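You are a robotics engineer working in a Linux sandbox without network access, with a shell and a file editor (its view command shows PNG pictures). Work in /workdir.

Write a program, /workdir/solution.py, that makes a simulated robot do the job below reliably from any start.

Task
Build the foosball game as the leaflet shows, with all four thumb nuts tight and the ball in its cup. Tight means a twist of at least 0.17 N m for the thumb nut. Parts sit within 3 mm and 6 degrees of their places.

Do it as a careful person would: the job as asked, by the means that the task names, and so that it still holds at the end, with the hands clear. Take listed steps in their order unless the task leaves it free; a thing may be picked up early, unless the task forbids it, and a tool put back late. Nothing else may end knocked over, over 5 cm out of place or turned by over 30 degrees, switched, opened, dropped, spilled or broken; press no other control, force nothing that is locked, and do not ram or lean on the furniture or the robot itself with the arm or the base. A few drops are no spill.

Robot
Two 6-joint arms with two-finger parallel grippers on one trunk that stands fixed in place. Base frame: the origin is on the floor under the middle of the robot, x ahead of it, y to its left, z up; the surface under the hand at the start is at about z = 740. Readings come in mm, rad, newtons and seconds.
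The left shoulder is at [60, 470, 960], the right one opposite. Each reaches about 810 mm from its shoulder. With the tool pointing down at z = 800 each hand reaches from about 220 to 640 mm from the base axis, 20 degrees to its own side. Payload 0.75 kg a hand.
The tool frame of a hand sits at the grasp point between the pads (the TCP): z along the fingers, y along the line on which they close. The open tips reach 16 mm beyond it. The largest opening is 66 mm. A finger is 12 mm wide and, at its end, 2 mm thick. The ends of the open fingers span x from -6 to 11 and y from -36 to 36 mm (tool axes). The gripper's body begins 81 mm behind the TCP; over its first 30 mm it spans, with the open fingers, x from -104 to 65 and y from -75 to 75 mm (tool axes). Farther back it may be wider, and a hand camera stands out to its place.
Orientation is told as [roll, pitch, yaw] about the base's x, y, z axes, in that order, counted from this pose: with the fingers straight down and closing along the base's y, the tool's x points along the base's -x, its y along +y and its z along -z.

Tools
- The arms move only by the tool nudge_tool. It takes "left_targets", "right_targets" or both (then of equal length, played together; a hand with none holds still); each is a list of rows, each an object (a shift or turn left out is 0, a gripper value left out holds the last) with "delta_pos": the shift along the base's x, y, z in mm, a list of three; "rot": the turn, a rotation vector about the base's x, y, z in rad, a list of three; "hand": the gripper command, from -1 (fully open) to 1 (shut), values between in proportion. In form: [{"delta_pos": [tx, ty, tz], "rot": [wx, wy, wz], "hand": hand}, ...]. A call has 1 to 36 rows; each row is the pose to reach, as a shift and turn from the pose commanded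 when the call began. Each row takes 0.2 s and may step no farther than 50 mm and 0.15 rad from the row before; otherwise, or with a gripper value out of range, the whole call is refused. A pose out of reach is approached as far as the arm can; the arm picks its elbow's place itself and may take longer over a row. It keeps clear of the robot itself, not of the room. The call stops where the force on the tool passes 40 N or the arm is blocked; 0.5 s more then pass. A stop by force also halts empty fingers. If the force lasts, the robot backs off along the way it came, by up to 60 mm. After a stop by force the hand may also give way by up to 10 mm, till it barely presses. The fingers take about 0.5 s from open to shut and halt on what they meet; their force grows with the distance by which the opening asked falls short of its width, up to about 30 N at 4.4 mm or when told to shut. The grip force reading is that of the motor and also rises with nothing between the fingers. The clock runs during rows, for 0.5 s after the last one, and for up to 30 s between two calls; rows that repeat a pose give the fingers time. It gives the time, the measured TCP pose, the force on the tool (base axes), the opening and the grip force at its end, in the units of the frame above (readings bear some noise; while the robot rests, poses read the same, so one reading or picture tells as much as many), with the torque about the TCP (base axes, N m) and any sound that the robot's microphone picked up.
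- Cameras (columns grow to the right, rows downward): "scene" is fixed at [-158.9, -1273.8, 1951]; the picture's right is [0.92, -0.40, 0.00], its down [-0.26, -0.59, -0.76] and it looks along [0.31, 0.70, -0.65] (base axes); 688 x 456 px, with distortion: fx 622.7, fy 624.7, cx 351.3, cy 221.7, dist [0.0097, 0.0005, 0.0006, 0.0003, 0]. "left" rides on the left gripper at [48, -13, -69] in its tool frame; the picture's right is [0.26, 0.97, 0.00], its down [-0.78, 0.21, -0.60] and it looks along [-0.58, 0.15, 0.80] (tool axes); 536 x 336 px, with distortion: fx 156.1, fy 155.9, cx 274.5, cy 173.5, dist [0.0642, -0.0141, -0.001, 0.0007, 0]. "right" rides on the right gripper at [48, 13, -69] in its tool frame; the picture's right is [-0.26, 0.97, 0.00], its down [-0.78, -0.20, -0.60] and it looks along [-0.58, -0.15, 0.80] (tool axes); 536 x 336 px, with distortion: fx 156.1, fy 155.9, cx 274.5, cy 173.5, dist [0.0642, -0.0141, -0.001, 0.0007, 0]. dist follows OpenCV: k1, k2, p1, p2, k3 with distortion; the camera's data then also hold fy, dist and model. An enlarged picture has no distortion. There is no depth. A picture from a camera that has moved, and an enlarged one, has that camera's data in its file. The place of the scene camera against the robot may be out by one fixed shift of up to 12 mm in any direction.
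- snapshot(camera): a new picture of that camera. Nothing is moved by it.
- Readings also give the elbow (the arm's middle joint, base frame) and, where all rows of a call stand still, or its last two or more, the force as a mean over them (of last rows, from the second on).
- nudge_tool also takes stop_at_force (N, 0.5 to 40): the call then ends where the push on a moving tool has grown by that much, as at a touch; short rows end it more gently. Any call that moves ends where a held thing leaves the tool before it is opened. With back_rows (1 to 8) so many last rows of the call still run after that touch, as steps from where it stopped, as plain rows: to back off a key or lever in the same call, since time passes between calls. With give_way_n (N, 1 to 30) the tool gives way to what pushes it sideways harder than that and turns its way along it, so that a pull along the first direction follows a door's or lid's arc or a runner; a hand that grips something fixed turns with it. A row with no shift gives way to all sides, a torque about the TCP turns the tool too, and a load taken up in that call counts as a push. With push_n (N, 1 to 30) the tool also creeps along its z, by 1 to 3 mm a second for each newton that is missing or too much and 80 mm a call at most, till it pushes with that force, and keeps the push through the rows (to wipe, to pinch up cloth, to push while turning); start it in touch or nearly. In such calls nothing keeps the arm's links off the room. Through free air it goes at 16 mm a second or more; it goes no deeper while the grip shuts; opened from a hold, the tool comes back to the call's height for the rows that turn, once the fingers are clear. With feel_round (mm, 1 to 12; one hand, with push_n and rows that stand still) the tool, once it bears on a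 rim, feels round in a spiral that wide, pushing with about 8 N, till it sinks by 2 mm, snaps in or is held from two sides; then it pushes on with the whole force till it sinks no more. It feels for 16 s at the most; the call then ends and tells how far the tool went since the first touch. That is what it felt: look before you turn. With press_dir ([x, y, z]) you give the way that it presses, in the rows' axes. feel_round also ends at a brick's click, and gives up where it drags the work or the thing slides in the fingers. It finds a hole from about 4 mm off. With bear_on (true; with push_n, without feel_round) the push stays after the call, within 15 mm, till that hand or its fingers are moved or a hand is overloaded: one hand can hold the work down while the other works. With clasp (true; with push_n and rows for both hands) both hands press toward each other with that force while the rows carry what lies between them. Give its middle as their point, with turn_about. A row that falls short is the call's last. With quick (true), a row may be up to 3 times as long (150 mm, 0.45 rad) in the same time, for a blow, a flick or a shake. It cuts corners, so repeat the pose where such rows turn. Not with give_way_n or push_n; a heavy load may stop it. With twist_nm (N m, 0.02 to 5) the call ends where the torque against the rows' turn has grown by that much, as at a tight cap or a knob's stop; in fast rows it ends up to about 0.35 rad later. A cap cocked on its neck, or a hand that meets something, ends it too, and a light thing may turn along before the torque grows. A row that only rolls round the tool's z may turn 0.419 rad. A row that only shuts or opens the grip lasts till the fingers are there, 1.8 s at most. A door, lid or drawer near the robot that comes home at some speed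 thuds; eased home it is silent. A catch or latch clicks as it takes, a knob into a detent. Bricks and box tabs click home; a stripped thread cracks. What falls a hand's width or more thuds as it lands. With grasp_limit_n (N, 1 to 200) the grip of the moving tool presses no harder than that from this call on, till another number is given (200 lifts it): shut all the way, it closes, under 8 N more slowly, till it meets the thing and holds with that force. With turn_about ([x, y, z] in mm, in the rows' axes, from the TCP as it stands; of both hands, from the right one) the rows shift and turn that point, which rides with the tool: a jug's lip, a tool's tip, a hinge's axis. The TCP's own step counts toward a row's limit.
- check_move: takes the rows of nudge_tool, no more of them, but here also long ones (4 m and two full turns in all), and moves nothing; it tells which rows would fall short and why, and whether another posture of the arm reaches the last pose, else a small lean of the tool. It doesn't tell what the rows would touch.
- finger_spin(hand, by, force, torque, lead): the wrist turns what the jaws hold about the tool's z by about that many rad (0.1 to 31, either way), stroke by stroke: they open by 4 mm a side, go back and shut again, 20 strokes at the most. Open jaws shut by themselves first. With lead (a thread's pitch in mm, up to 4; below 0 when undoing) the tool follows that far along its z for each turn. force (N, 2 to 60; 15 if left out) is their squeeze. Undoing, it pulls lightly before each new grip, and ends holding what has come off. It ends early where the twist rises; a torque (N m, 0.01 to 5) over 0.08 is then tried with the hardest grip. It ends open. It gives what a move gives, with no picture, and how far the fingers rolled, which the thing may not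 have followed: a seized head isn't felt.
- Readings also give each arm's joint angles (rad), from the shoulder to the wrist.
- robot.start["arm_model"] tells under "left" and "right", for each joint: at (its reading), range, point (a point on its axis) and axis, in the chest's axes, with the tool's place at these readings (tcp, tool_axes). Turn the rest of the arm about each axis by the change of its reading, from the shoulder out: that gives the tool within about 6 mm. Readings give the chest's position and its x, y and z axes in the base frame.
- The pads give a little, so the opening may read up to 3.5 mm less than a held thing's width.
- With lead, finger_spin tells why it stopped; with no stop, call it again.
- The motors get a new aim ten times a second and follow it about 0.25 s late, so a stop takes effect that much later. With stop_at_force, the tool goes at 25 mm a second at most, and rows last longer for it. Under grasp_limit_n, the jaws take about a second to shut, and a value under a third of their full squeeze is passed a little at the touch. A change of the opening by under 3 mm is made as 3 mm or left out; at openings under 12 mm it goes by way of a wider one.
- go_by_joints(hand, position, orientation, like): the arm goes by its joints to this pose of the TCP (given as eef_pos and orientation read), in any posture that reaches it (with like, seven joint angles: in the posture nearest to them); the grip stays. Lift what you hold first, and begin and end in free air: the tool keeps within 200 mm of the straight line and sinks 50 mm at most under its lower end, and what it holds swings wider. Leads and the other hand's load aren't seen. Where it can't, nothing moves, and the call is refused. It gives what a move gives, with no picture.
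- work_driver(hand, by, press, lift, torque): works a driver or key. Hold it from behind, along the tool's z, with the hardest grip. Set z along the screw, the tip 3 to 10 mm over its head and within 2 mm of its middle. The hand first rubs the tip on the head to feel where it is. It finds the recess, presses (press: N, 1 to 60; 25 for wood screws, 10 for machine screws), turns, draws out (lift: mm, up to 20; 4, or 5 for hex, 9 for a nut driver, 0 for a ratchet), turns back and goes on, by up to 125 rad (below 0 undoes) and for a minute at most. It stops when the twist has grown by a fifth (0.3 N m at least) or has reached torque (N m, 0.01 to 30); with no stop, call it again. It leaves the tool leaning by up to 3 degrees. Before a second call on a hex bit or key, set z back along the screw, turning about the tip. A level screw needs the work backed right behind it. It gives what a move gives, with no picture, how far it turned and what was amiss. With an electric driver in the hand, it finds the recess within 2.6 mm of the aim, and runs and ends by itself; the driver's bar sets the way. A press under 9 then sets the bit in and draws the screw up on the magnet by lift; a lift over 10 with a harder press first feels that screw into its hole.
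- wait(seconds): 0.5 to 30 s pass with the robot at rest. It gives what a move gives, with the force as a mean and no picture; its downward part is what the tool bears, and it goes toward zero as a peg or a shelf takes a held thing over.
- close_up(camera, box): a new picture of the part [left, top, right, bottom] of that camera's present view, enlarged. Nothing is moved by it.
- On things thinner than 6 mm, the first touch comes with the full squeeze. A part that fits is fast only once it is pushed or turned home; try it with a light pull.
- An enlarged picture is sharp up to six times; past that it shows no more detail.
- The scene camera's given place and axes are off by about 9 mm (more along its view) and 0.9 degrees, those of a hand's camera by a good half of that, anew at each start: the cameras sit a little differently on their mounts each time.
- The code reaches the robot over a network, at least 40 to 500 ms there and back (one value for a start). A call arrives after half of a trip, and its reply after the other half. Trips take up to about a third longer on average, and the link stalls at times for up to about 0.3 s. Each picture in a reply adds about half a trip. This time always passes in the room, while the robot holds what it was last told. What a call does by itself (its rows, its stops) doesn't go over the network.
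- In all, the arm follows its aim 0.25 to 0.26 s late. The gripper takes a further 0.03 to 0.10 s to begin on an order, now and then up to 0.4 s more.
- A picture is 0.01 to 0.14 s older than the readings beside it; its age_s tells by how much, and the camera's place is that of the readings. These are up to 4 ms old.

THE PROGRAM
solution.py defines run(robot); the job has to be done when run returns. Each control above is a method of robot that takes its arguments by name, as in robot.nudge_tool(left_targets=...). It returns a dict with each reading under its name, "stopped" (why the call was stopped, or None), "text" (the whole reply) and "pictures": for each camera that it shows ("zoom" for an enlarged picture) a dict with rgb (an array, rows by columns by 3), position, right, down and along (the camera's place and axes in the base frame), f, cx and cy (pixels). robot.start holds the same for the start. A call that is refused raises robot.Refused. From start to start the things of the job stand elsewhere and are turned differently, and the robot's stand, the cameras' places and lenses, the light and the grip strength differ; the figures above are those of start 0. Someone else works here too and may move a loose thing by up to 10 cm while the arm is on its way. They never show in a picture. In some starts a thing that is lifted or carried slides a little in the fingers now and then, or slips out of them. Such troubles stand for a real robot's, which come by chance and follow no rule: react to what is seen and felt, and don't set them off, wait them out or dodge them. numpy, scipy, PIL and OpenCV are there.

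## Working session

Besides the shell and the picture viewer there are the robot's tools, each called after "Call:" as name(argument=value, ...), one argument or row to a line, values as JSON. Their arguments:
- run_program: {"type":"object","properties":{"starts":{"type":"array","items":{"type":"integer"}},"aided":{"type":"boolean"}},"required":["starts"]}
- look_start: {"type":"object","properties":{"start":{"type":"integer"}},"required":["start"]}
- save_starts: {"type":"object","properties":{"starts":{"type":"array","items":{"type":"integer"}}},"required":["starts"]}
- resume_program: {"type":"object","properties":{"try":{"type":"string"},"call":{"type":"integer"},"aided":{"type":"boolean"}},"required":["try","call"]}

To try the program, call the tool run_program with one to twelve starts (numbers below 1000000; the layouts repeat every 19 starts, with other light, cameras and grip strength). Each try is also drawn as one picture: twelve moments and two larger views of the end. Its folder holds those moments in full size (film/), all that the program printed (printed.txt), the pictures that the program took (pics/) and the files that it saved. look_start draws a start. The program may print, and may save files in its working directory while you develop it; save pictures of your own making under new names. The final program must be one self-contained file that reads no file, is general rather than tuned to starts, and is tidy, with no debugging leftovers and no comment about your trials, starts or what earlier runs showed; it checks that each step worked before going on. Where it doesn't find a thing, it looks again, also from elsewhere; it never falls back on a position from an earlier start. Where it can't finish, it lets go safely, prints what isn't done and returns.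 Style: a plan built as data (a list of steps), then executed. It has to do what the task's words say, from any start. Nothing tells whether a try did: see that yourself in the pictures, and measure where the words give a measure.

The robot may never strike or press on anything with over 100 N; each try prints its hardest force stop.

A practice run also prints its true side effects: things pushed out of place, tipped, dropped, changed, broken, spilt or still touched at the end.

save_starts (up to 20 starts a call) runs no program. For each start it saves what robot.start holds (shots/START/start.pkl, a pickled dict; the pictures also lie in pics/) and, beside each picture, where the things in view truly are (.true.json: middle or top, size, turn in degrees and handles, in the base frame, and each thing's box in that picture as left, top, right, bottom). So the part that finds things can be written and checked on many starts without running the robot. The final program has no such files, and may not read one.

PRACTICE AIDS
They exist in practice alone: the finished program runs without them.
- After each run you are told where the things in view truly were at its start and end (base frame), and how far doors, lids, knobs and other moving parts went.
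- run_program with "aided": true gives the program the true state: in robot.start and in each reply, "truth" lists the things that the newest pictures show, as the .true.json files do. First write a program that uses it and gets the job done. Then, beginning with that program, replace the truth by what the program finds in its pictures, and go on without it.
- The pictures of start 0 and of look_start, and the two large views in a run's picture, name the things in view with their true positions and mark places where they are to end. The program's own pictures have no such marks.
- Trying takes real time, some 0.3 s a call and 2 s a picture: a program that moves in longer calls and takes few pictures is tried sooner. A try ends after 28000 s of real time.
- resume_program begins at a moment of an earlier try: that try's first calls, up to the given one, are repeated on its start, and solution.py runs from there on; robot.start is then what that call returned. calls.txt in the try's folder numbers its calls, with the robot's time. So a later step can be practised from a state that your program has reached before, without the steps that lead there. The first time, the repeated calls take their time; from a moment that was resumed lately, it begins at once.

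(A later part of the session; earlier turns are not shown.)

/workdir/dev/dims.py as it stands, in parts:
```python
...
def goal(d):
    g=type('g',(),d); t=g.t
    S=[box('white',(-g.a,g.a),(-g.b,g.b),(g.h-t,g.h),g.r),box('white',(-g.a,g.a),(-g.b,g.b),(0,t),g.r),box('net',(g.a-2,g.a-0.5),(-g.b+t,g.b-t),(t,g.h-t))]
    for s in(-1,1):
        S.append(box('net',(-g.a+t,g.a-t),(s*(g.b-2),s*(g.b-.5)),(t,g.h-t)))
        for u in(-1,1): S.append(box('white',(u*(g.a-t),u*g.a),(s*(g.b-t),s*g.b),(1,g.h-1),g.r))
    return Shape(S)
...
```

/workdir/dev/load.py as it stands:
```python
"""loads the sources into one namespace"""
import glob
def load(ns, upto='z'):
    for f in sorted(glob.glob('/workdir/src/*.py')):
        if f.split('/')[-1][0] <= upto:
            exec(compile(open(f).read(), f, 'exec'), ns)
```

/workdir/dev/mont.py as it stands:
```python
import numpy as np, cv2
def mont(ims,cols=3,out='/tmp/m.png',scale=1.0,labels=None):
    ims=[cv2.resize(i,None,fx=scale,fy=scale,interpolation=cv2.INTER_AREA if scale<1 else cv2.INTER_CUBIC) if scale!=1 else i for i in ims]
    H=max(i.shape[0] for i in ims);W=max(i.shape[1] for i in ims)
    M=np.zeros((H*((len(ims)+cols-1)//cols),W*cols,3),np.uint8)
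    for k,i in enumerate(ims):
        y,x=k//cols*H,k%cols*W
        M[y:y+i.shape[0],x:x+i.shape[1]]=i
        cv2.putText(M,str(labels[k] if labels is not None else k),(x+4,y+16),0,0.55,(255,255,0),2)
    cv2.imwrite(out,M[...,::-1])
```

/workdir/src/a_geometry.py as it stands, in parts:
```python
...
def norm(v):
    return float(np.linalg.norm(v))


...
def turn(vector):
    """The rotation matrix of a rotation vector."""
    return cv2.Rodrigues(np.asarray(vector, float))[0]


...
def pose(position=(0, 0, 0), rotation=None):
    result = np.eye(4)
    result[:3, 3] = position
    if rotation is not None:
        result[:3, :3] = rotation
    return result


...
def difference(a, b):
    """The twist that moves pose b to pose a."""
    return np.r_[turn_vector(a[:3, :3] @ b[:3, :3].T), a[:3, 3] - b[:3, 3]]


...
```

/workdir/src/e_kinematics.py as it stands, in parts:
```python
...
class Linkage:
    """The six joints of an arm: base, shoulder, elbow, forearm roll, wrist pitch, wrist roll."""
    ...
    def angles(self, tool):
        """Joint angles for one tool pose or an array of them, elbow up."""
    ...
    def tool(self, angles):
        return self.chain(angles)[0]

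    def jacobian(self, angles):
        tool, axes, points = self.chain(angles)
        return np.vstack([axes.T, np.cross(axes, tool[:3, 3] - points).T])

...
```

View /tmp/m.png

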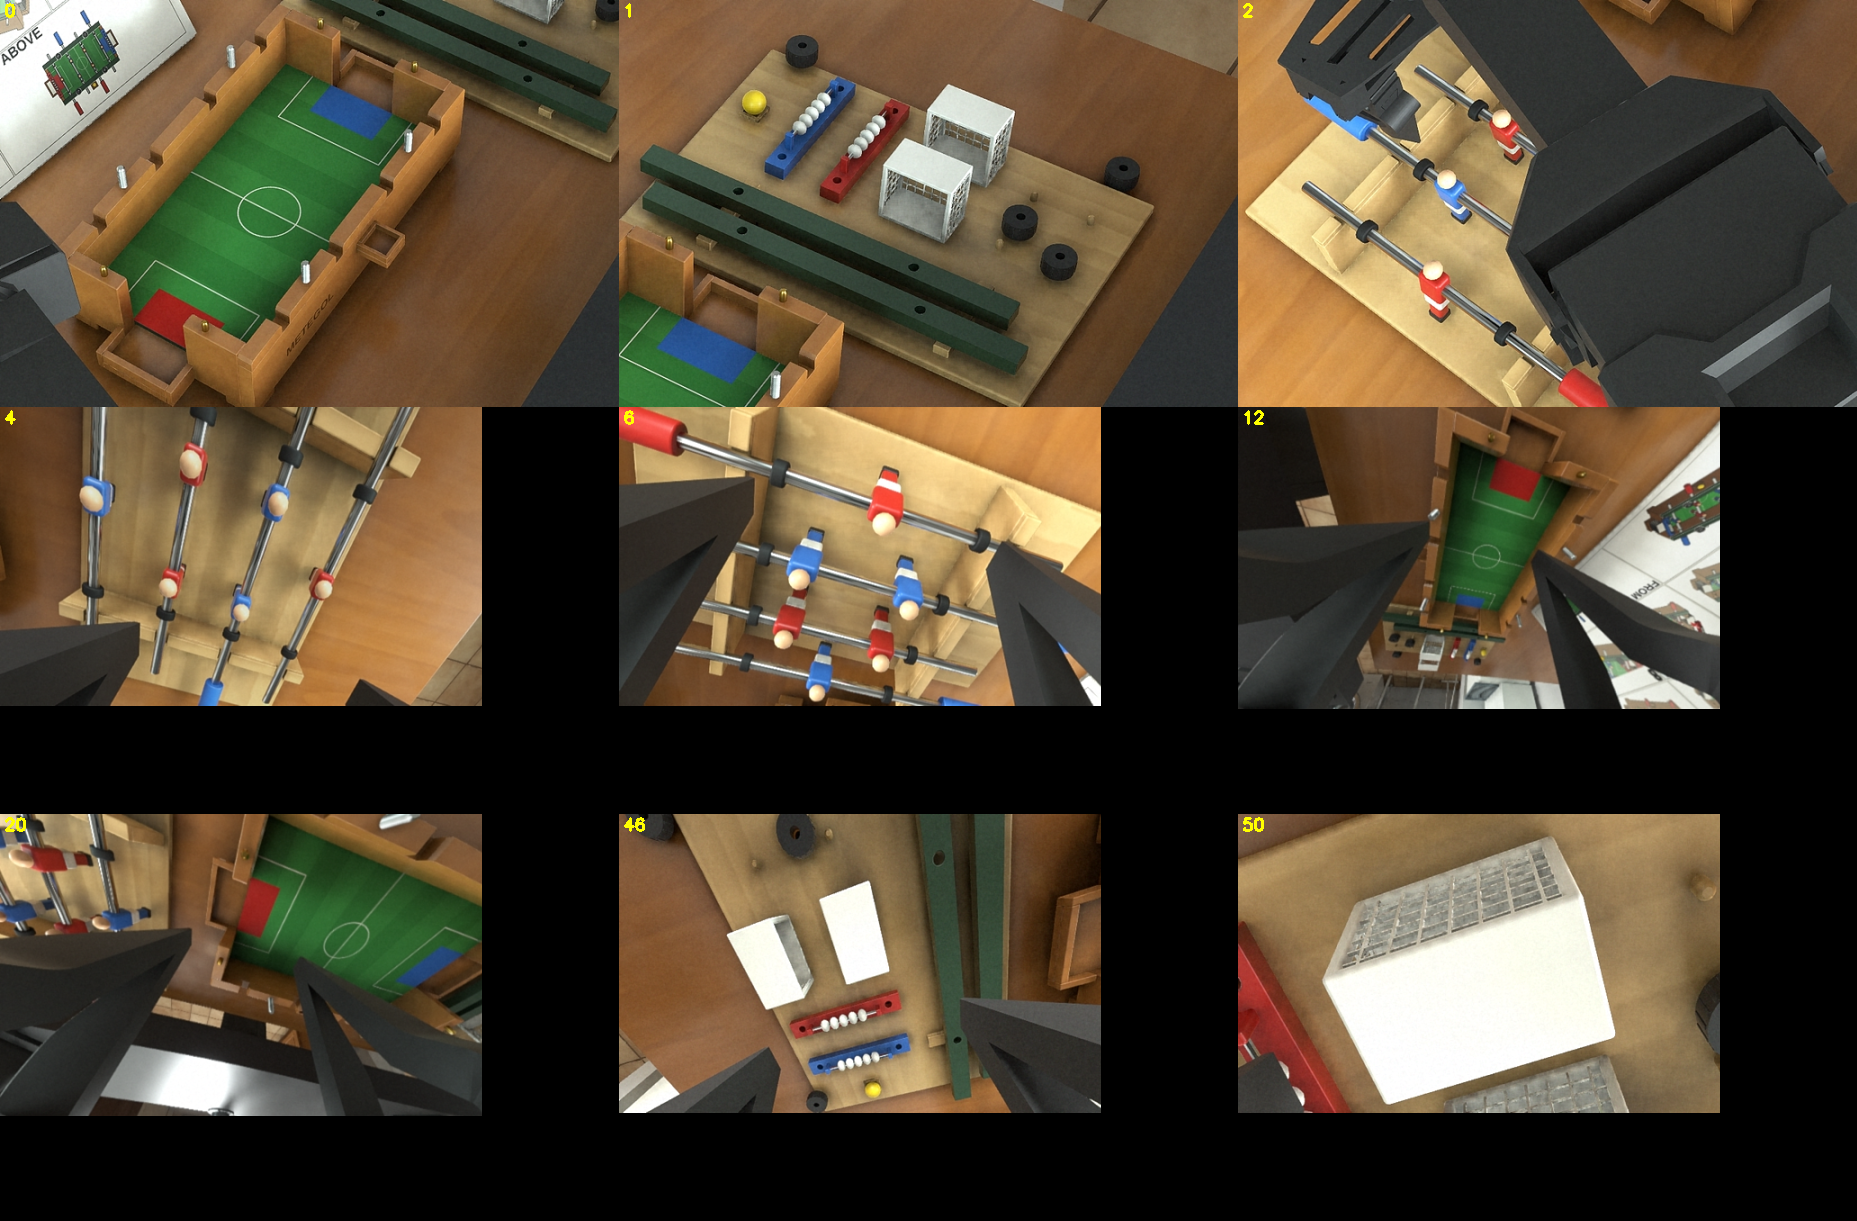

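```bash
cd /workdir; cat > solution.py <<'E'
import sys,pickle,time; sys.path.insert(0,'/workdir/dev')
from load import load; load(globals(),'e')
def tool_pose(r,h): return pose(r[h+'_eef_pos'],Rotation.from_euler('xyz',r[h+'_orientation']).as_matrix()@DOWN)
H=('left','right')
def run(robot):
    t0=time.time(); print('real start',time.ctime())
    K={h:Linkage(robot.start['arm_model'][h],robot.start['chest position']) for h in H}
    aim={}; LOG=[]
    def rec(tag,r): LOG.append((tag,{h:aim[h].copy() for h in aim},{k:v for k,v in r.items() if k not in('pictures',)}))
    aim={h:tool_pose(robot.start,h) for h in H}; rec('start',robot.start)
    for h,s in zip(H,(1,-1)):
        r=robot.go_by_joints(hand=h,position=[330,s*300,980],orientation=[0,0,0]); aim[h]=pose([330,s*300,980],DOWN); rec('joints',r)
    def go(tag,goal,n=None,hold=0,**kw):
        if n is None: n=max(int(max(norm(difference(goal[h],aim[h])[3:])/35,norm(difference(goal[h],aim[h])[:3])/0.12))+1 for h in goal)
        a={}
        for h in goal:
            d=difference(goal[h],aim[h]); a[h+'_targets']=[{'delta_pos':list(d[3:]*min(1,(i+1)/n)),'rot':list(d[:3]*min(1,(i+1)/n))} for i in range(n+hold)]
        r=robot.nudge_tool(**a,**kw); aim.update(goal); rec(tag,r); return r
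    rng=np.random.default_rng(1)
    for P,yaw,lean in (((330,300,940),0,0),((450,190,930),1.2,0),((560,200,930),-0.8,0.35)):
        g={h:pose([P[0],s*P[1],P[2]],turn(-EY*lean)@turn(EZ*yaw*s)@DOWN) for h,s in zip(H,(1,-1))}
        go('big',g); go('rest',g,1)
        q0={h:K[h].angles(g[h]) for h in H}
        for i in range(14):
            go('rand',{h:K[h].tool(q0[h]+rng.uniform(-1,1,6)*DEG*[1.5,2,2.5,4,4,4]) for h in H},n=(1,2,4)[i%3],hold=i%2)
        for sg in (1,-1):
            q={h:K[h].angles(aim[h]) for h in H}
            for i in range(10):
                go('ramp',{h:K[h].tool(q[h]+sg*(i+1)*DEG*np.array([.15,.2,.25,.4,.4,.4])) for h in H},n=1)
        rec('wait',robot.wait(seconds=3))
    # a force stop on the table, at the near edge of the gap
    go('big',{'left':pose([330,330,1000],DOWN),'right':pose([330,-330,1000],DOWN)})
    pickle.dump(LOG,open('log.pkl','wb'))
    print(LOG[-1][2]['text'])
    print('real',time.time()-t0,'robot',LOG[-1][2]['time_s'],time.ctime())
E
```

```text
(no output)
```

Call:
run_program(
  starts=[0,5],
)

```text
start 0: the program crashed; ended at 12 s after 11 calls; force stops 0; side effects: none; picture: runs/007_start0/film.png
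truly, at the start (base frame, mm): foosball cabinet middle [446.0, -6.0, 791.0], turned -179.0 degrees; red keeper rod middle [369.0, 383.0, 787.0], turned -90.0 degrees; blue forward rod middle [403.0, 444.0, 771.0], turned -79.0 degrees; red forward rod middle [369.0, 278.0, 787.0], turned -90.0 degrees; blue keeper rod middle [415.0, 225.0, 787.0], turned 90.0 degrees; side rail middle [468.0, -196.0, 746.0], turned 1.0 degrees; goal middle [378.0, -340.0, 773.0], turned -90.0 degrees; red score bar middle [442.0, -373.0, 760.0], turned 0.0 degrees; side rail middle [400.0, -287.0, 762.0], turned 0.0 degrees; goal middle [378.0, -406.0, 773.0], turned -90.0 degrees; blue score bar middle [488.0, -373.0, 760.0], turned 0.0 degrees; yellow ball middle [535.0, -370.0, 758.0], turned -90.0 degrees; thumb nut middle [308.0, -450.0, 750.0], turned -9.0 degrees; thumb nut middle [272.0, -398.0, 756.0], turned -90.0 degrees; thumb nut middle [317.0, -342.0, 756.0], turned -90.0 degrees; thumb nut middle [543.0, -448.0, 751.0], turned 123.0 degrees
truly, at the end (base frame, mm): foosball cabinet middle [446.0, -6.0, 791.0], turned -179.0 degrees; red keeper rod middle [369.0, 383.0, 787.0], turned -90.0 degrees; blue forward rod middle [403.0, 444.0, 771.0], turned -79.0 degrees; red forward rod middle [369.0, 278.0, 787.0], turned -90.0 degrees; blue keeper rod middle [415.0, 225.0, 787.0], turned 90.0 degrees; side rail middle [468.0, -196.0, 746.0], turned 1.0 degrees; goal middle [378.0, -340.0, 773.0], turned -90.0 degrees; red score bar middle [442.0, -373.0, 760.0], turned 0.0 degrees; side rail middle [400.0, -287.0, 762.0], turned 0.0 degrees; goal middle [378.0, -406.0, 773.0], turned -90.0 degrees; blue score bar middle [488.0, -373.0, 760.0], turned 0.0 degrees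; yellow ball middle [535.0, -370.0, 758.0], turned -90.0 degrees; thumb nut middle [308.0, -450.0, 750.0], turned -9.0 degrees; thumb nut middle [272.0, -398.0, 756.0], turned -90.0 degrees; thumb nut middle [317.0, -342.0, 756.0], turned -90.0 degrees; thumb nut middle [543.0, -448.0, 751.0], turned 123.0 degrees
real start Mon Dec 28 18:25:24 2026
Traceback (most recent call last):
  File "solution.py", line 25, in run
    go('rand',{h:K[h].tool(q0[h]+rng.uniform(-1,1,6)*DEG*[1.5,2,2.5,4,4,4]) for h in H},n=(1,2,4)[i%3],hold=i%2)
    ~~^^^^^^^^^^^^^^^^^^^^^^^^^^^^^^^^^^^^^^^^^^^^^^^^^^^^^^^^^^^^^^^^^^^^^^^^^^^^^^^^^^^^^^^^^^^^^^^^^^^^^^^^^^
  File "solution.py", line 18, in go
    r=robot.nudge_tool(**a,**kw); aim.update(goal); rec(tag,r); return r
Refused: row 1 steps farther than a row can; nothing moved

start 5: the program crashed; ended at 14 s after 11 calls; force stops 0; side effects: none; picture: runs/007_start5/film.png
truly, at the start (base frame, mm): foosball cabinet middle [546.0, 20.0, 791.0], turned -178.0 degrees; red keeper rod middle [514.0, 475.0, 787.0], turned -99.0 degrees; blue forward rod middle [552.0, 415.0, 787.0], turned 81.0 degrees; red forward rod middle [499.0, 371.0, 787.0], turned -99.0 degrees; blue keeper rod middle [536.0, 311.0, 787.0], turned 81.0 degrees; side rail middle [500.0, -133.0, 762.0], turned -1.0 degrees; goal middle [475.0, -229.0, 773.0], turned -91.0 degrees; red score bar middle [538.0, -264.0, 760.0], turned -1.0 degrees; side rail middle [499.0, -177.0, 762.0], turned -1.0 degrees; goal middle [473.0, -295.0, 773.0], turned -91.0 degrees; blue score bar middle [584.0, -265.0, 760.0], turned -1.0 degrees; yellow ball middle [631.0, -264.0, 758.0], turned -91.0 degrees; thumb nut middle [369.0, -229.0, 756.0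], turned -91.0 degrees; thumb nut middle [357.0, -351.0, 748.0], turned 48.0 degrees; thumb nut middle [414.0, -345.0, 751.0], turned -7.0 degrees; thumb nut middle [416.0, -252.0, 756.0], turned -54.0 degrees
truly, at the end (base frame, mm): foosball cabinet middle [546.0, 20.0, 791.0], turned -178.0 degrees; red keeper rod middle [514.0, 475.0, 787.0], turned -99.0 degrees; blue forward rod middle [552.0, 415.0, 787.0], turned 81.0 degrees; red forward rod middle [499.0, 371.0, 787.0], turned -99.0 degrees; blue keeper rod middle [536.0, 311.0, 787.0], turned 81.0 degrees; side rail middle [500.0, -133.0, 762.0], turned -1.0 degrees; goal middle [475.0, -229.0, 773.0], turned -91.0 degrees; red score bar middle [538.0, -264.0, 760.0], turned -1.0 degrees; side rail middle [499.0, -177.0, 762.0], turned -1.0 degrees; goal middle [473.0, -295.0, 773.0], turned -91.0 degrees; blue score bar middle [584.0, -265.0, 760.0], turned -1.0 degrees; yellow ball middle [631.0, -264.0, 758.0], turned -91.0 degrees; thumb nut middle [369.0, -229.0, 756.0], turned -91.0 degrees; thumb nut middle [357.0, -351.0, 748.0], turned 48.0 degrees; thumb nut middle [414.0, -345.0, 751.0], turned -7.0 degrees; thumb nut middle [416.0, -252.0, 756.0], turned -54.0 degrees
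real start Mon Dec 28 18:25:25 2026
Traceback (most recent call last):
  File "solution.py", line 25, in run
    go('rand',{h:K[h].tool(q0[h]+rng.uniform(-1,1,6)*DEG*[1.5,2,2.5,4,4,4]) for h in H},n=(1,2,4)[i%3],hold=i%2)
    ~~^^^^^^^^^^^^^^^^^^^^^^^^^^^^^^^^^^^^^^^^^^^^^^^^^^^^^^^^^^^^^^^^^^^^^^^^^^^^^^^^^^^^^^^^^^^^^^^^^^^^^^^^^^
  File "solution.py", line 18, in go
    r=robot.nudge_tool(**a,**kw); aim.update(goal); rec(tag,r); return r
Refused: row 1 steps farther than a row can; nothing moved
```

```bash
cd /workdir; python - <<'E'
s=open('solution.py').read()
s=s.replace("if n is None: n=max(int(max(norm(difference(goal[h],aim[h])[3:])/35,norm(difference(goal[h],aim[h])[:3])/0.12))+1 for h in goal)","n=max([n or 1]+[int(max(norm(difference(goal[h],aim[h])[3:])/(48 if n else 35),norm(difference(goal[h],aim[h])[:3])/0.14))+1 for h in goal])")
open('solution.py','w').write(s)
E
```

```text
(no output)
```

Call:
run_program(
  starts=[0,5,1,2,3,4],
)

```text
start 0: the program ran to its end; ended at 119 s after 114 calls; force stops 0; side effects: none; picture: runs/008_start0/film.png
truly, at the start (base frame, mm): foosball cabinet middle [446.0, -6.0, 791.0], turned -179.0 degrees; red keeper rod middle [369.0, 383.0, 787.0], turned -90.0 degrees; blue forward rod middle [403.0, 444.0, 771.0], turned -79.0 degrees; red forward rod middle [369.0, 278.0, 787.0], turned -90.0 degrees; blue keeper rod middle [415.0, 225.0, 787.0], turned 90.0 degrees; side rail middle [468.0, -196.0, 746.0], turned 1.0 degrees; goal middle [378.0, -340.0, 773.0], turned -90.0 degrees; red score bar middle [442.0, -373.0, 760.0], turned 0.0 degrees; side rail middle [400.0, -287.0, 762.0], turned 0.0 degrees; goal middle [378.0, -406.0, 773.0], turned -90.0 degrees; blue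 score bar middle [488.0, -373.0, 760.0], turned 0.0 degrees; yellow ball middle [535.0, -370.0, 758.0], turned -90.0 degrees; thumb nut middle [308.0, -450.0, 750.0], turned -9.0 degrees; thumb nut middle [272.0, -398.0, 756.0], turned -90.0 degrees; thumb nut middle [317.0, -342.0, 756.0], turned -90.0 degrees; thumb nut middle [543.0, -448.0, 751.0], turned 123.0 degrees
truly, at the end (base frame, mm): foosball cabinet middle [446.0, -6.0, 791.0], turned -179.0 degrees; red keeper rod middle [369.0, 383.0, 787.0], turned -90.0 degrees; blue forward rod middle [403.0, 444.0, 771.0], turned -79.0 degrees; red forward rod middle [369.0, 278.0, 787.0], turned -90.0 degrees; blue keeper rod middle [415.0, 225.0, 787.0], turned 90.0 degrees; side rail middle [468.0, -196.0, 746.0], turned 1.0 degrees; goal middle [378.0, -340.0, 773.0], turned -90.0 degrees; red score bar middle [442.0, -373.0, 760.0], turned 0.0 degrees; side rail middle [400.0, -287.0, 762.0], turned 0.0 degrees; goal middle [378.0, -406.0, 773.0], turned -90.0 degrees; blue score bar middle [488.0, -373.0, 760.0], turned 0.0 degrees; yellow ball middle [535.0, -370.0, 758.0], turned -90.0 degrees; thumb nut middle [308.0, -450.0, 750.0], turned -9.0 degrees; thumb nut middle [272.0, -398.0, 756.0], turned -90.0 degrees; thumb nut middle [317.0, -342.0, 756.0], turned -90.0 degrees; thumb nut middle [543.0, -448.0, 751.0], turned 123.0 degrees
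real start Mon Dec 28 18:26:16 2026
time_s: 119.2
left_eef_pos: [333.3, 329.5, 992.9]
left_orientation: [0.012, 0.012, -0.005]
left_ft_force: [9.5, -4.8, 0.4]
left_moment: [-0.08, -0.38, -0.01]
left_opening: 66.0
left_grip_force: 0.0
left_joint angles: [0.478, -0.133, 0.0, 1.948, -0.005, 1.344, 0.473]
left_elbow: [76.9, 460.9, 1264.8]
right_eef_pos: [333.5, -329.2, 992.6]
right_orientation: [-0.012, 0.009, 0.005]
right_ft_force: [8.7, 5.6, 0.2]
right_moment: [0.05, -0.31, 0.01]
right_opening: 66.0
right_grip_force: 0.1
right_joint angles: [0.48, -0.133, 0.0, 1.95, -0.007, 1.339, 0.475]
right_elbow: [77.0, -460.9, 1264.9]
left joints allow a turn about the tool's z of: [3.491, -2.443]
right joints allow a turn about the tool's z of: [2.443, -3.491]
chest position: [-0.0, 0.0, 960.2]
chest axes: [[1.0, 0.0, 0.0], [0.0, 1.0, 0.0], [0.0, 0.0, 1.0]]
real 82.99551701545715 robot 119.2 Mon Dec 28 18:27:39 2026

start 5: the program ran to its end; ended at 138 s after 114 calls; force stops 0; side effects: none; picture: runs/008_start5/film.png
truly, at the start (base frame, mm): foosball cabinet middle [546.0, 20.0, 791.0], turned -178.0 degrees; red keeper rod middle [514.0, 475.0, 787.0], turned -99.0 degrees; blue forward rod middle [552.0, 415.0, 787.0], turned 81.0 degrees; red forward rod middle [499.0, 371.0, 787.0], turned -99.0 degrees; blue keeper rod middle [536.0, 311.0, 787.0], turned 81.0 degrees; side rail middle [500.0, -133.0, 762.0], turned -1.0 degrees; goal middle [475.0, -229.0, 773.0], turned -91.0 degrees; red score bar middle [538.0, -264.0, 760.0], turned -1.0 degrees; side rail middle [499.0, -177.0, 762.0], turned -1.0 degrees; goal middle [473.0, -295.0, 773.0], turned -91.0 degrees; blue score bar middle [584.0, -265.0, 760.0], turned -1.0 degrees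; yellow ball middle [631.0, -264.0, 758.0], turned -91.0 degrees; thumb nut middle [369.0, -229.0, 756.0], turned -91.0 degrees; thumb nut middle [357.0, -351.0, 748.0], turned 48.0 degrees; thumb nut middle [414.0, -345.0, 751.0], turned -7.0 degrees; thumb nut middle [416.0, -252.0, 756.0], turned -54.0 degrees
truly, at the end (base frame, mm): foosball cabinet middle [546.0, 20.0, 791.0], turned -178.0 degrees; red keeper rod middle [514.0, 475.0, 787.0], turned -99.0 degrees; blue forward rod middle [552.0, 415.0, 787.0], turned 81.0 degrees; red forward rod middle [499.0, 371.0, 787.0], turned -99.0 degrees; blue keeper rod middle [536.0, 311.0, 787.0], turned 81.0 degrees; side rail middle [500.0, -133.0, 762.0], turned -1.0 degrees; goal middle [475.0, -229.0, 773.0], turned -91.0 degrees; red score bar middle [538.0, -264.0, 760.0], turned -1.0 degrees; side rail middle [499.0, -177.0, 762.0], turned -1.0 degrees; goal middle [473.0, -295.0, 773.0], turned -91.0 degrees; blue score bar middle [584.0, -265.0, 760.0], turned -1.0 degrees; yellow ball middle [631.0, -264.0, 758.0], turned -91.0 degrees; thumb nut middle [369.0, -229.0, 756.0], turned -91.0 degrees; thumb nut middle [357.0, -351.0, 748.0], turned 48.0 degrees; thumb nut middle [414.0, -345.0, 751.0], turned -7.0 degrees; thumb nut middle [416.0, -252.0, 756.0], turned -54.0 degrees
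real start Mon Dec 28 18:26:16 2026
time_s: 138.2
left_eef_pos: [330.5, 328.8, 993.2]
left_orientation: [0.014, 0.01, -0.005]
left_ft_force: [9.3, -4.8, 0.4]
left_moment: [-0.03, -0.28, -0.05]
left_opening: 66.0
left_grip_force: 0.0
left_joint angles: [0.485, -0.14, 0.0, 1.955, -0.009, 1.342, 0.482]
left_elbow: [74.9, 462.0, 1265.0]
right_eef_pos: [333.1, -330.0, 994.8]
right_orientation: [-0.007, 0.011, 0.009]
right_ft_force: [9.5, 4.9, 0.9]
right_moment: [0.05, -0.28, 0.02]
right_opening: 66.0
right_grip_force: 0.2
right_joint angles: [0.475, -0.138, 0.0, 1.946, -0.002, 1.347, 0.464]
right_elbow: [75.9, -462.0, 1265.1]
left joints allow a turn about the tool's z of: [3.491, -2.443]
right joints allow a turn about the tool's z of: [2.443, -3.491]
chest position: [0.0, 0.1, 959.9]
chest axes: [[1.0, 0.0, 0.0], [0.0, 1.0, 0.0], [0.0, 0.0, 1.0]]
real 94.13070034980774 robot 138.2 Mon Dec 28 18:27:51 2026

start 1: the program ran to its end; ended at 142 s after 114 calls; force stops 0; side effects: none; picture: runs/008_start1/film.png
truly, at the start (base frame, mm): foosball cabinet middle [466.0, 2.0, 791.0], turned -16.0 degrees; red keeper rod middle [447.0, 439.0, 787.0], turned -92.0 degrees; blue forward rod middle [492.0, 384.0, 787.0], turned 88.0 degrees; red forward rod middle [444.0, 334.0, 787.0], turned -92.0 degrees; blue keeper rod middle [489.0, 279.0, 787.0], turned 88.0 degrees; side rail middle [490.0, -183.0, 762.0], turned -4.0 degrees; goal middle [428.0, -290.0, 773.0], turned -90.0 degrees; red score bar middle [492.0, -323.0, 760.0], turned 0.0 degrees; side rail middle [450.0, -237.0, 762.0], turned 0.0 degrees; goal middle [428.0, -356.0, 773.0], turned -90.0 degrees; blue score bar middle [538.0, -323.0, 760.0], turned 0.0 degrees; yellow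 ball middle [568.0, -306.0, 757.0], turned 86.0 degrees; thumb nut middle [322.0, -371.0, 756.0], turned 109.0 degrees; thumb nut middle [592.0, -385.0, 756.0], turned 148.0 degrees; thumb nut middle [263.0, -248.0, 751.0], turned 100.0 degrees; thumb nut middle [416.0, -404.0, 748.0], turned 68.0 degrees
truly, at the end (base frame, mm): foosball cabinet middle [466.0, 2.0, 791.0], turned -16.0 degrees; red keeper rod middle [447.0, 439.0, 787.0], turned -92.0 degrees; blue forward rod middle [492.0, 384.0, 787.0], turned 88.0 degrees; red forward rod middle [444.0, 334.0, 787.0], turned -92.0 degrees; blue keeper rod middle [489.0, 279.0, 787.0], turned 88.0 degrees; side rail middle [490.0, -183.0, 762.0], turned -4.0 degrees; goal middle [428.0, -290.0, 773.0], turned -90.0 degrees; red score bar middle [492.0, -323.0, 760.0], turned 0.0 degrees; side rail middle [450.0, -237.0, 762.0], turned 0.0 degrees; goal middle [428.0, -356.0, 773.0], turned -90.0 degrees; blue score bar middle [538.0, -323.0, 760.0], turned 0.0 degrees; yellow ball middle [568.0, -306.0, 757.0], turned 86.0 degrees; thumb nut middle [322.0, -371.0, 756.0], turned 109.0 degrees; thumb nut middle [592.0, -385.0, 756.0], turned 148.0 degrees; thumb nut middle [263.0, -248.0, 751.0], turned 100.0 degrees; thumb nut middle [416.0, -404.0, 748.0], turned 68.0 degrees
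real start Mon Dec 28 18:26:35 2026
time_s: 142.1
left_eef_pos: [331.9, 329.3, 993.5]
left_orientation: [0.009, 0.009, -0.009]
left_ft_force: [8.1, -4.8, 0.4]
left_moment: [-0.08, -0.33, -0.03]
left_opening: 65.9
left_grip_force: 0.2
left_joint angles: [0.48, -0.14, 0.0, 1.953, -0.003, 1.34, 0.473]
left_elbow: [75.0, 461.9, 1264.8]
right_eef_pos: [332.0, -329.4, 993.7]
right_orientation: [-0.009, 0.009, 0.007]
right_ft_force: [8.6, 4.6, 1.0]
right_moment: [0.05, -0.28, 0.05]
right_opening: 65.9
right_grip_force: 0.2
right_joint angles: [0.48, -0.138, 0.0, 1.951, -0.003, 1.342, 0.473]
right_elbow: [76.0, -462.0, 1265.1]
left joints allow a turn about the tool's z of: [3.491, -2.443]
right joints allow a turn about the tool's z of: [2.443, -3.491]
chest position: [0.0, -0.0, 960.1]
chest axes: [[1.0, 0.0, 0.0], [0.0, 1.0, 0.0], [0.0, 0.0, 1.0]]
real 98.15518426895142 robot 142.1 Mon Dec 28 18:28:13 2026

start 2: the program ran to its end; ended at 121 s after 114 calls; force stops 0; side effects: none; picture: runs/008_start2/film.png
truly, at the start (base frame, mm): foosball cabinet middle [456.0, 30.0, 791.0], turned 175.0 degrees; red keeper rod middle [356.0, 433.0, 787.0], turned -79.0 degrees; blue forward rod middle [411.0, 390.0, 787.0], turned 101.0 degrees; red forward rod middle [376.0, 330.0, 787.0], turned -79.0 degrees; blue keeper rod middle [431.0, 287.0, 787.0], turned 101.0 degrees; side rail middle [408.0, -173.0, 762.0], turned -6.0 degrees; goal middle [376.0, -267.0, 773.0], turned -96.0 degrees; red score bar middle [435.0, -307.0, 760.0], turned -6.0 degrees; side rail middle [403.0, -217.0, 762.0], turned -6.0 degrees; goal middle [368.0, -333.0, 773.0], turned -96.0 degrees; blue score bar middle [481.0, -312.0, 760.0], turned -6.0 degrees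; yellow ball middle [528.0, -315.0, 758.0], turned -97.0 degrees; thumb nut middle [270.0, -257.0, 756.0], turned -96.0 degrees; thumb nut middle [260.0, -327.0, 756.0], turned 5.0 degrees; thumb nut middle [277.0, -390.0, 748.0], turned 0.0 degrees; thumb nut middle [308.0, -318.0, 756.0], turned -96.0 degrees
truly, at the end (base frame, mm): foosball cabinet middle [456.0, 30.0, 791.0], turned 175.0 degrees; red keeper rod middle [356.0, 433.0, 787.0], turned -79.0 degrees; blue forward rod middle [411.0, 390.0, 787.0], turned 101.0 degrees; red forward rod middle [376.0, 330.0, 787.0], turned -79.0 degrees; blue keeper rod middle [431.0, 287.0, 787.0], turned 101.0 degrees; side rail middle [408.0, -173.0, 762.0], turned -6.0 degrees; goal middle [376.0, -267.0, 773.0], turned -96.0 degrees; red score bar middle [435.0, -307.0, 760.0], turned -6.0 degrees; side rail middle [403.0, -217.0, 762.0], turned -6.0 degrees; goal middle [368.0, -333.0, 773.0], turned -96.0 degrees; blue score bar middle [481.0, -312.0, 760.0], turned -6.0 degrees; yellow ball middle [528.0, -315.0, 758.0], turned -97.0 degrees; thumb nut middle [270.0, -257.0, 756.0], turned -96.0 degrees; thumb nut middle [260.0, -327.0, 756.0], turned 5.0 degrees; thumb nut middle [277.0, -390.0, 748.0], turned 0.0 degrees; thumb nut middle [308.0, -318.0, 756.0], turned -96.0 degrees
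real start Mon Dec 28 18:26:34 2026
time_s: 120.9
left_eef_pos: [329.6, 329.3, 992.3]
left_orientation: [0.014, 0.01, -0.005]
left_ft_force: [10.1, -5.0, 0.3]
left_moment: [-0.04, -0.34, -0.07]
left_opening: 66.0
left_grip_force: 0.0
left_joint angles: [0.485, -0.141, 0.0, 1.96, -0.007, 1.34, 0.48]
left_elbow: [75.0, 461.9, 1265.0]
right_eef_pos: [331.4, -328.7, 992.2]
right_orientation: [-0.012, 0.017, 0.01]
right_ft_force: [9.6, 4.7, -0.3]
right_moment: [0.04, -0.27, 0.04]
right_opening: 66.0
right_grip_force: 0.1
right_joint angles: [0.483, -0.133, 0.0, 1.95, -0.003, 1.346, 0.473]
right_elbow: [77.0, -460.9, 1265.1]
left joints allow a turn about the tool's z of: [3.491, -2.443]
right joints allow a turn about the tool's z of: [2.443, -3.491]
chest position: [0.1, 0.1, 959.9]
chest axes: [[1.0, 0.0, 0.0], [0.0, 1.0, 0.0], [0.0, 0.0, 1.0]]
real 86.50400233268738 robot 120.9 Mon Dec 28 18:28:00 2026

start 3: the program ran to its end; ended at 128 s after 114 calls; force stops 0; side effects: none; picture: runs/008_start3/film.png
truly, at the start (base frame, mm): foosball cabinet middle [470.0, -64.0, 791.0], turned 7.0 degrees; red keeper rod middle [404.0, 370.0, 787.0], turned -72.0 degrees; blue forward rod middle [464.0, 334.0, 787.0], turned 108.0 degrees; red forward rod middle [436.0, 270.0, 787.0], turned -72.0 degrees; blue keeper rod middle [496.0, 234.0, 787.0], turned 108.0 degrees; side rail middle [450.0, -243.0, 762.0], turned 0.0 degrees; goal middle [302.0, -342.0, 773.0], turned -11.0 degrees; red score bar middle [492.0, -373.0, 760.0], turned 0.0 degrees; side rail middle [450.0, -287.0, 762.0], turned 0.0 degrees; goal middle [423.0, -465.0, 768.0], turned 71.0 degrees; blue score bar middle [547.0, -424.0, 760.0], turned 174.0 degrees; yellow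 ball middle [585.0, -370.0, 758.0], turned -90.0 degrees; thumb nut middle [316.0, -454.0, 748.0], turned 141.0 degrees; thumb nut middle [452.0, -345.0, 756.0], turned 71.0 degrees; thumb nut middle [384.0, -370.0, 756.0], turned 3.0 degrees; thumb nut middle [411.0, -331.0, 756.0], turned 180.0 degrees
truly, at the end (base frame, mm): foosball cabinet middle [470.0, -64.0, 791.0], turned 7.0 degrees; red keeper rod middle [404.0, 370.0, 787.0], turned -72.0 degrees; blue forward rod middle [464.0, 334.0, 787.0], turned 108.0 degrees; red forward rod middle [436.0, 270.0, 787.0], turned -72.0 degrees; blue keeper rod middle [496.0, 234.0, 787.0], turned 108.0 degrees; side rail middle [450.0, -243.0, 762.0], turned 0.0 degrees; goal middle [302.0, -342.0, 773.0], turned -11.0 degrees; red score bar middle [492.0, -373.0, 760.0], turned 0.0 degrees; side rail middle [450.0, -287.0, 762.0], turned 0.0 degrees; goal middle [423.0, -465.0, 768.0], turned 71.0 degrees; blue score bar middle [547.0, -424.0, 760.0], turned 174.0 degrees; yellow ball middle [585.0, -370.0, 758.0], turned -90.0 degrees; thumb nut middle [316.0, -454.0, 748.0], turned 141.0 degrees; thumb nut middle [452.0, -345.0, 756.0], turned 71.0 degrees; thumb nut middle [384.0, -370.0, 756.0], turned 3.0 degrees; thumb nut middle [411.0, -331.0, 756.0], turned 180.0 degrees
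real start Mon Dec 28 18:26:17 2026
time_s: 128.2
left_eef_pos: [331.1, 329.3, 992.5]
left_orientation: [0.012, 0.012, -0.007]
left_ft_force: [11.2, -5.6, 1.3]
left_moment: [0.01, -0.25, -0.04]
left_opening: 66.0
left_grip_force: 0.0
left_joint angles: [0.482, -0.138, 0.0, 1.955, -0.005, 1.342, 0.475]
left_elbow: [75.9, 462.1, 1264.9]
right_eef_pos: [329.9, -329.3, 993.4]
right_orientation: [-0.01, 0.011, 0.007]
right_ft_force: [9.5, 5.3, 0.2]
right_moment: [0.09, -0.37, 0.02]
right_opening: 66.0
right_grip_force: 0.1
right_joint angles: [0.483, -0.143, 0.0, 1.958, -0.003, 1.342, 0.476]
right_elbow: [74.1, -462.1, 1264.9]
left joints allow a turn about the tool's z of: [3.491, -2.443]
right joints allow a turn about the tool's z of: [2.443, -3.491]
chest position: [0.1, -0.0, 960.0]
chest axes: [[1.0, 0.0, 0.0], [0.0, 1.0, 0.0], [0.0, 0.0, 1.0]]
real 88.93629193305969 robot 128.2 Mon Dec 28 18:27:46 2026

start 4: the program ran to its end; ended at 147 s after 114 calls; force stops 0; side effects: none; picture: runs/008_start4/film.png
truly, at the start (base frame, mm): foosball cabinet middle [482.0, -52.0, 791.0], turned 170.0 degrees; red keeper rod middle [418.0, 365.0, 787.0], turned -89.0 degrees; blue forward rod middle [396.0, 435.0, 771.0], turned -94.0 degrees; red forward rod middle [419.0, 260.0, 787.0], turned -89.0 degrees; blue keeper rod middle [466.0, 207.0, 787.0], turned 91.0 degrees; side rail middle [450.0, -243.0, 762.0], turned 0.0 degrees; goal middle [428.0, -340.0, 773.0], turned -90.0 degrees; red score bar middle [570.0, -451.0, 759.0], turned 1.0 degrees; side rail middle [450.0, -287.0, 762.0], turned 0.0 degrees; goal middle [428.0, -406.0, 773.0], turned -90.0 degrees; blue score bar middle [538.0, -373.0, 760.0], turned 0.0 degrees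; yellow ball middle [495.0, -363.0, 757.0], turned -124.0 degrees; thumb nut middle [322.0, -342.0, 756.0], turned -90.0 degrees; thumb nut middle [322.0, -398.0, 756.0], turned -90.0 degrees; thumb nut middle [367.0, -342.0, 756.0], turned -90.0 degrees; thumb nut middle [307.0, -453.0, 748.0], turned -43.0 degrees
truly, at the end (base frame, mm): foosball cabinet middle [482.0, -52.0, 791.0], turned 170.0 degrees; red keeper rod middle [418.0, 365.0, 787.0], turned -89.0 degrees; blue forward rod middle [396.0, 435.0, 771.0], turned -94.0 degrees; red forward rod middle [419.0, 260.0, 787.0], turned -89.0 degrees; blue keeper rod middle [466.0, 207.0, 787.0], turned 91.0 degrees; side rail middle [450.0, -243.0, 762.0], turned 0.0 degrees; goal middle [428.0, -340.0, 773.0], turned -90.0 degrees; red score bar middle [570.0, -451.0, 759.0], turned 1.0 degrees; side rail middle [450.0, -287.0, 762.0], turned 0.0 degrees; goal middle [428.0, -406.0, 773.0], turned -90.0 degrees; blue score bar middle [538.0, -373.0, 760.0], turned 0.0 degrees; yellow ball middle [495.0, -363.0, 757.0], turned -124.0 degrees; thumb nut middle [322.0, -342.0, 756.0], turned -90.0 degrees; thumb nut middle [322.0, -398.0, 756.0], turned -90.0 degrees; thumb nut middle [367.0, -342.0, 756.0], turned -90.0 degrees; thumb nut middle [307.0, -453.0, 748.0], turned -43.0 degrees
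real start Mon Dec 28 18:26:16 2026
time_s: 146.6
left_eef_pos: [330.2, 329.5, 993.6]
left_orientation: [0.012, 0.009, -0.007]
left_ft_force: [8.8, -5.0, -0.4]
left_moment: [-0.03, -0.32, -0.07]
left_opening: 66.0
left_grip_force: 0.1
left_joint angles: [0.483, -0.143, 0.0, 1.957, -0.005, 1.342, 0.475]
left_elbow: [74.0, 462.0, 1265.2]
right_eef_pos: [328.8, -331.5, 993.8]
right_orientation: [-0.007, 0.014, 0.004]
right_ft_force: [9.1, 4.8, 0.3]
right_moment: [0.2, -0.33, 0.0]
right_opening: 66.0
right_grip_force: 0.0
right_joint angles: [0.476, -0.148, 0.0, 1.962, 0.0, 1.344, 0.473]
right_elbow: [73.0, -462.9, 1266.1]
left joints allow a turn about the tool's z of: [3.491, -2.443]
right joints allow a turn about the tool's z of: [2.443, -3.491]
chest position: [0.0, -0.1, 960.2]
chest axes: [[1.0, 0.0, 0.0], [0.0, 1.0, 0.0], [0.0, 0.0, 1.0]]
real 99.7503662109375 robot 146.6 Mon Dec 28 18:27:56 2026
```

```bash
cd /workdir
cat > dev/fr.py <<'E'
import sys,pickle; sys.path.insert(0,'/workdir/dev')
from load import load; load(globals(),'e')
def tool_pose(r,h): return pose(r[h+'_eef_pos'],Rotation.from_euler('xyz',r[h+'_orientation']).as_matrix()@DOWN)
S=pickle.load(open('/workdir/shots/0/start.pkl','rb'))
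def data(k,h):
    L=pickle.load(open(f'/workdir/runs/008_start{k}/log.pkl','rb')); K=Linkage(S['arm_model'][h],S['chest position'])
    c=np.array([K.angles(a[h]) for t,a,r in L]); q=np.array([K.angles(tool_pose(r,h)) for t,a,r in L])
    tau=np.array([K.jacobian(x).T@np.r_[np.array(r[h+'_moment'])*1000,r[h+'_ft_force']]/1000 for x,(t,a,r) in zip(q,L)])
    return [t for t,a,r in L],c,q,tau,K,L
E
python - <<'E'
exec(open('/workdir/dev/fr.py').read())
import matplotlib; matplotlib.use('Agg'); import matplotlib.pyplot as plt
t,c,q,tau,K,L=data(0,'left')
f,a=plt.subplots(6,2,figsize=(18,13),width_ratios=[3,1])
for j in range(6):
    a[j,0].plot((c-q)[:,j]/DEG,'.-'); a[j,0].plot(np.r_[0,np.clip(np.diff(q[:,j])/DEG,-1,1)],'r.',ms=4); a[j,0].grid()
    a[j,1].plot((c-q)[:,j]/DEG,tau[:,j],'.'); a[j,1].grid()
plt.tight_layout(); plt.savefig('/tmp/m.png',dpi=80)
E
```

```text
Traceback (most recent call last):
  File "<stdin>", line 2, in <module>
ModuleNotFoundError: No module named 'matplotlib'
```

View /tmp/m.png

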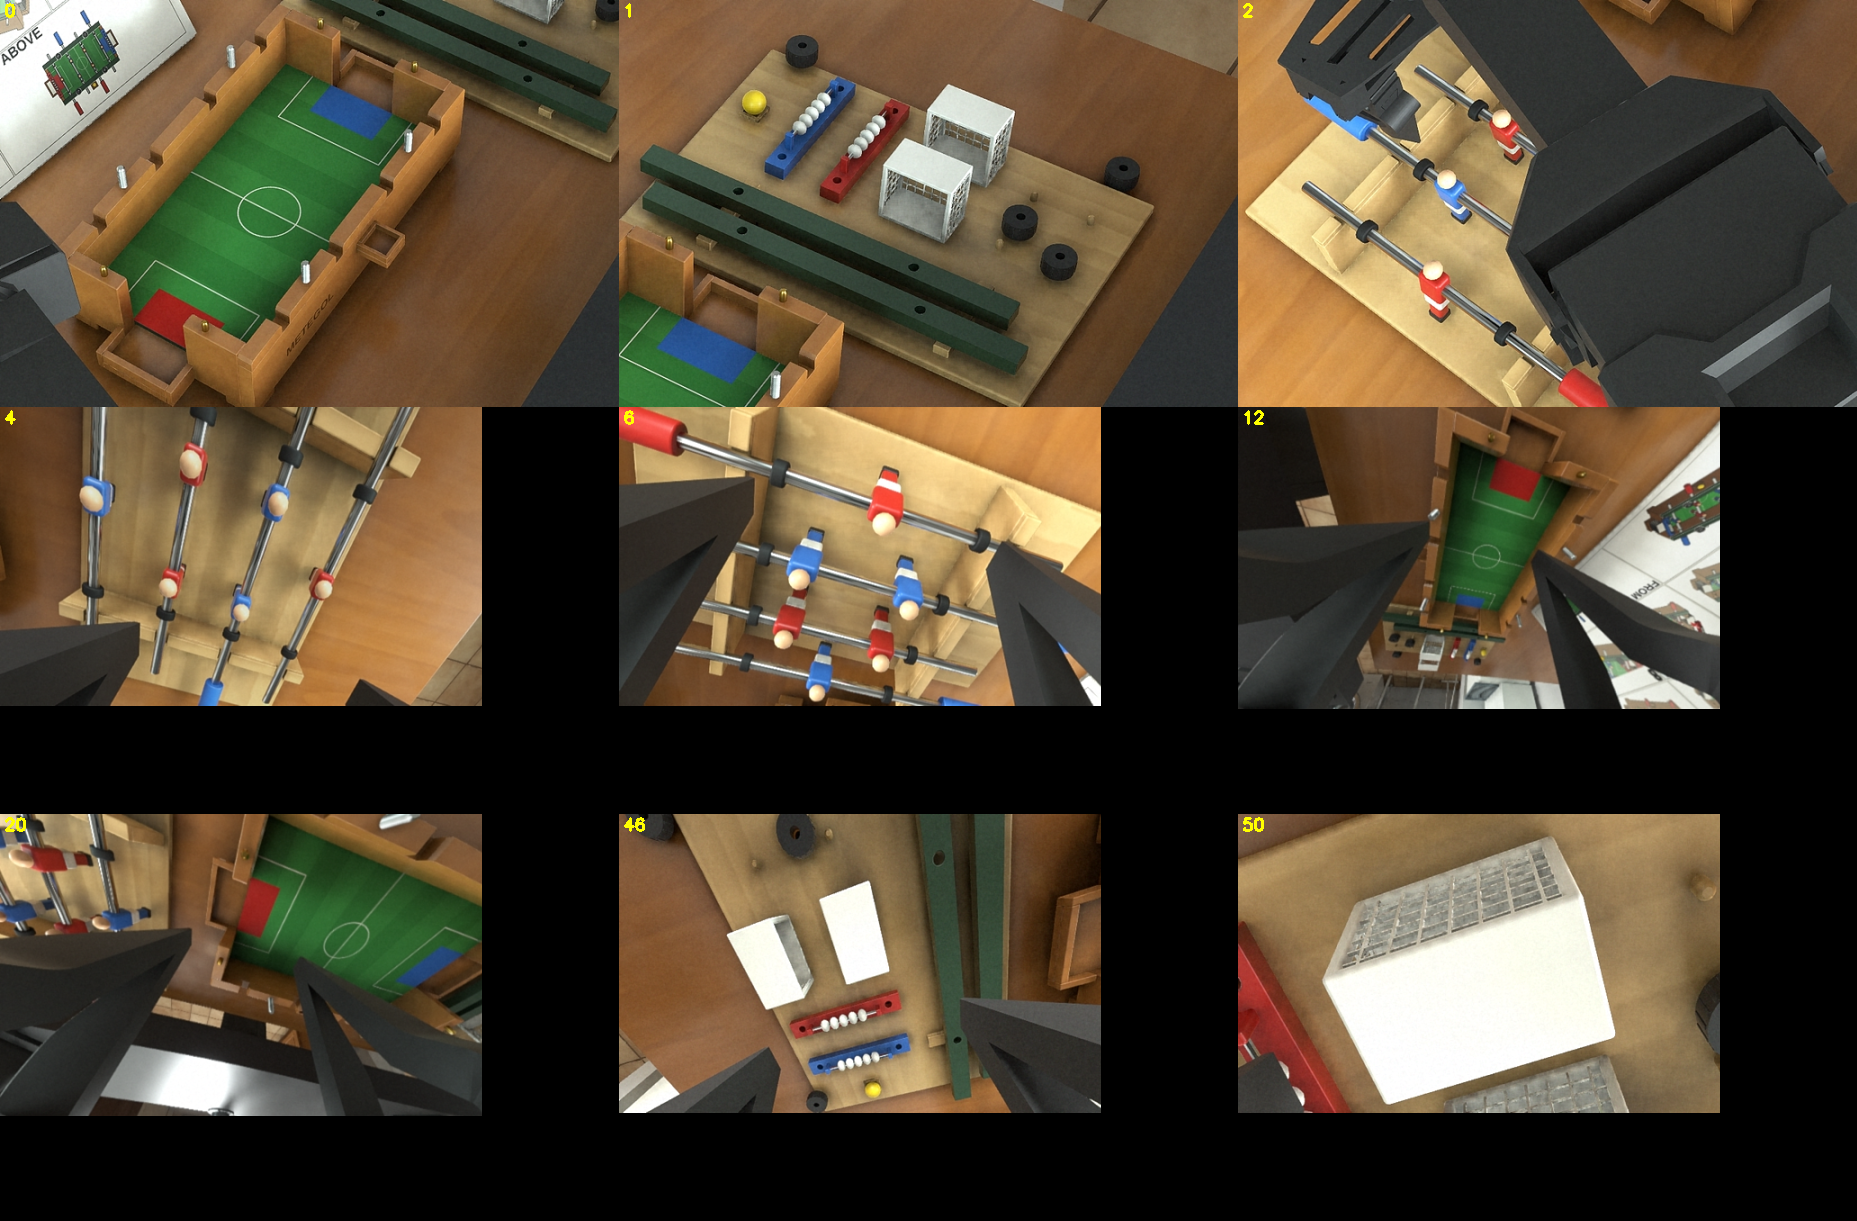

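```bash
cd /workdir; cat >> dev/mont.py <<'E'
def plot(series,W=900,H=170,line=True):
    """series: list of (x,y)"""
    im=np.full((H,W,3),255,np.uint8); X=np.concatenate([s[0] for s in series]); Y=np.concatenate([s[1] for s in series])
    fx=lambda x:(45+(np.asarray(x)-X.min())/(np.ptp(X)+1e-9)*(W-55)).astype(int); fy=lambda y:(H-8-(np.asarray(y)-Y.min())/(np.ptp(Y)+1e-9)*(H-16)).astype(int)
    cv2.line(im,(0,int(fy(0))),(W,int(fy(0))),(190,190,190)); cv2.line(im,(int(fx(0)),0),(int(fx(0)),H),(190,190,190))
    for k,(x,y) in enumerate(series):
        c=[(0,0,200),(220,0,0),(0,150,0),(200,120,0)][k%4]; p=np.c_[fx(x),fy(y)]
        if line and k==0: cv2.polylines(im,[p.astype(np.int32)],False,c)
        for u in p: cv2.circle(im,tuple(map(int,u)),2,c,-1)
    cv2.putText(im,'%.2f'%Y.max(),(0,30),0,.4,(0,0,0)); cv2.putText(im,'%.2f'%Y.min(),(0,H-4),0,.4,(0,0,0)); cv2.putText(im,'x %.2f..%.2f'%(X.min(),X.max()),(W-130,H-4),0,.4,(0,0,0)); cv2.rectangle(im,(0,0),(W-1,H-1),(0,0,0))
    return im
E
python - <<'E'
exec(open('/workdir/dev/fr.py').read())
from mont import *
t,c,q,tau,K,L=data(0,'left')
n=np.arange(len(c))
mont([np.hstack([plot([(n,(c-q)[:,j]/DEG),(n,np.r_[0,np.clip(np.diff(q[:,j])/DEG,-.6,.6)])],1100),plot([((c-q)[:,j]/DEG,tau[:,j])],300,line=False)]) for j in range(6)],cols=1)
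E
```

```text
(no output)
```

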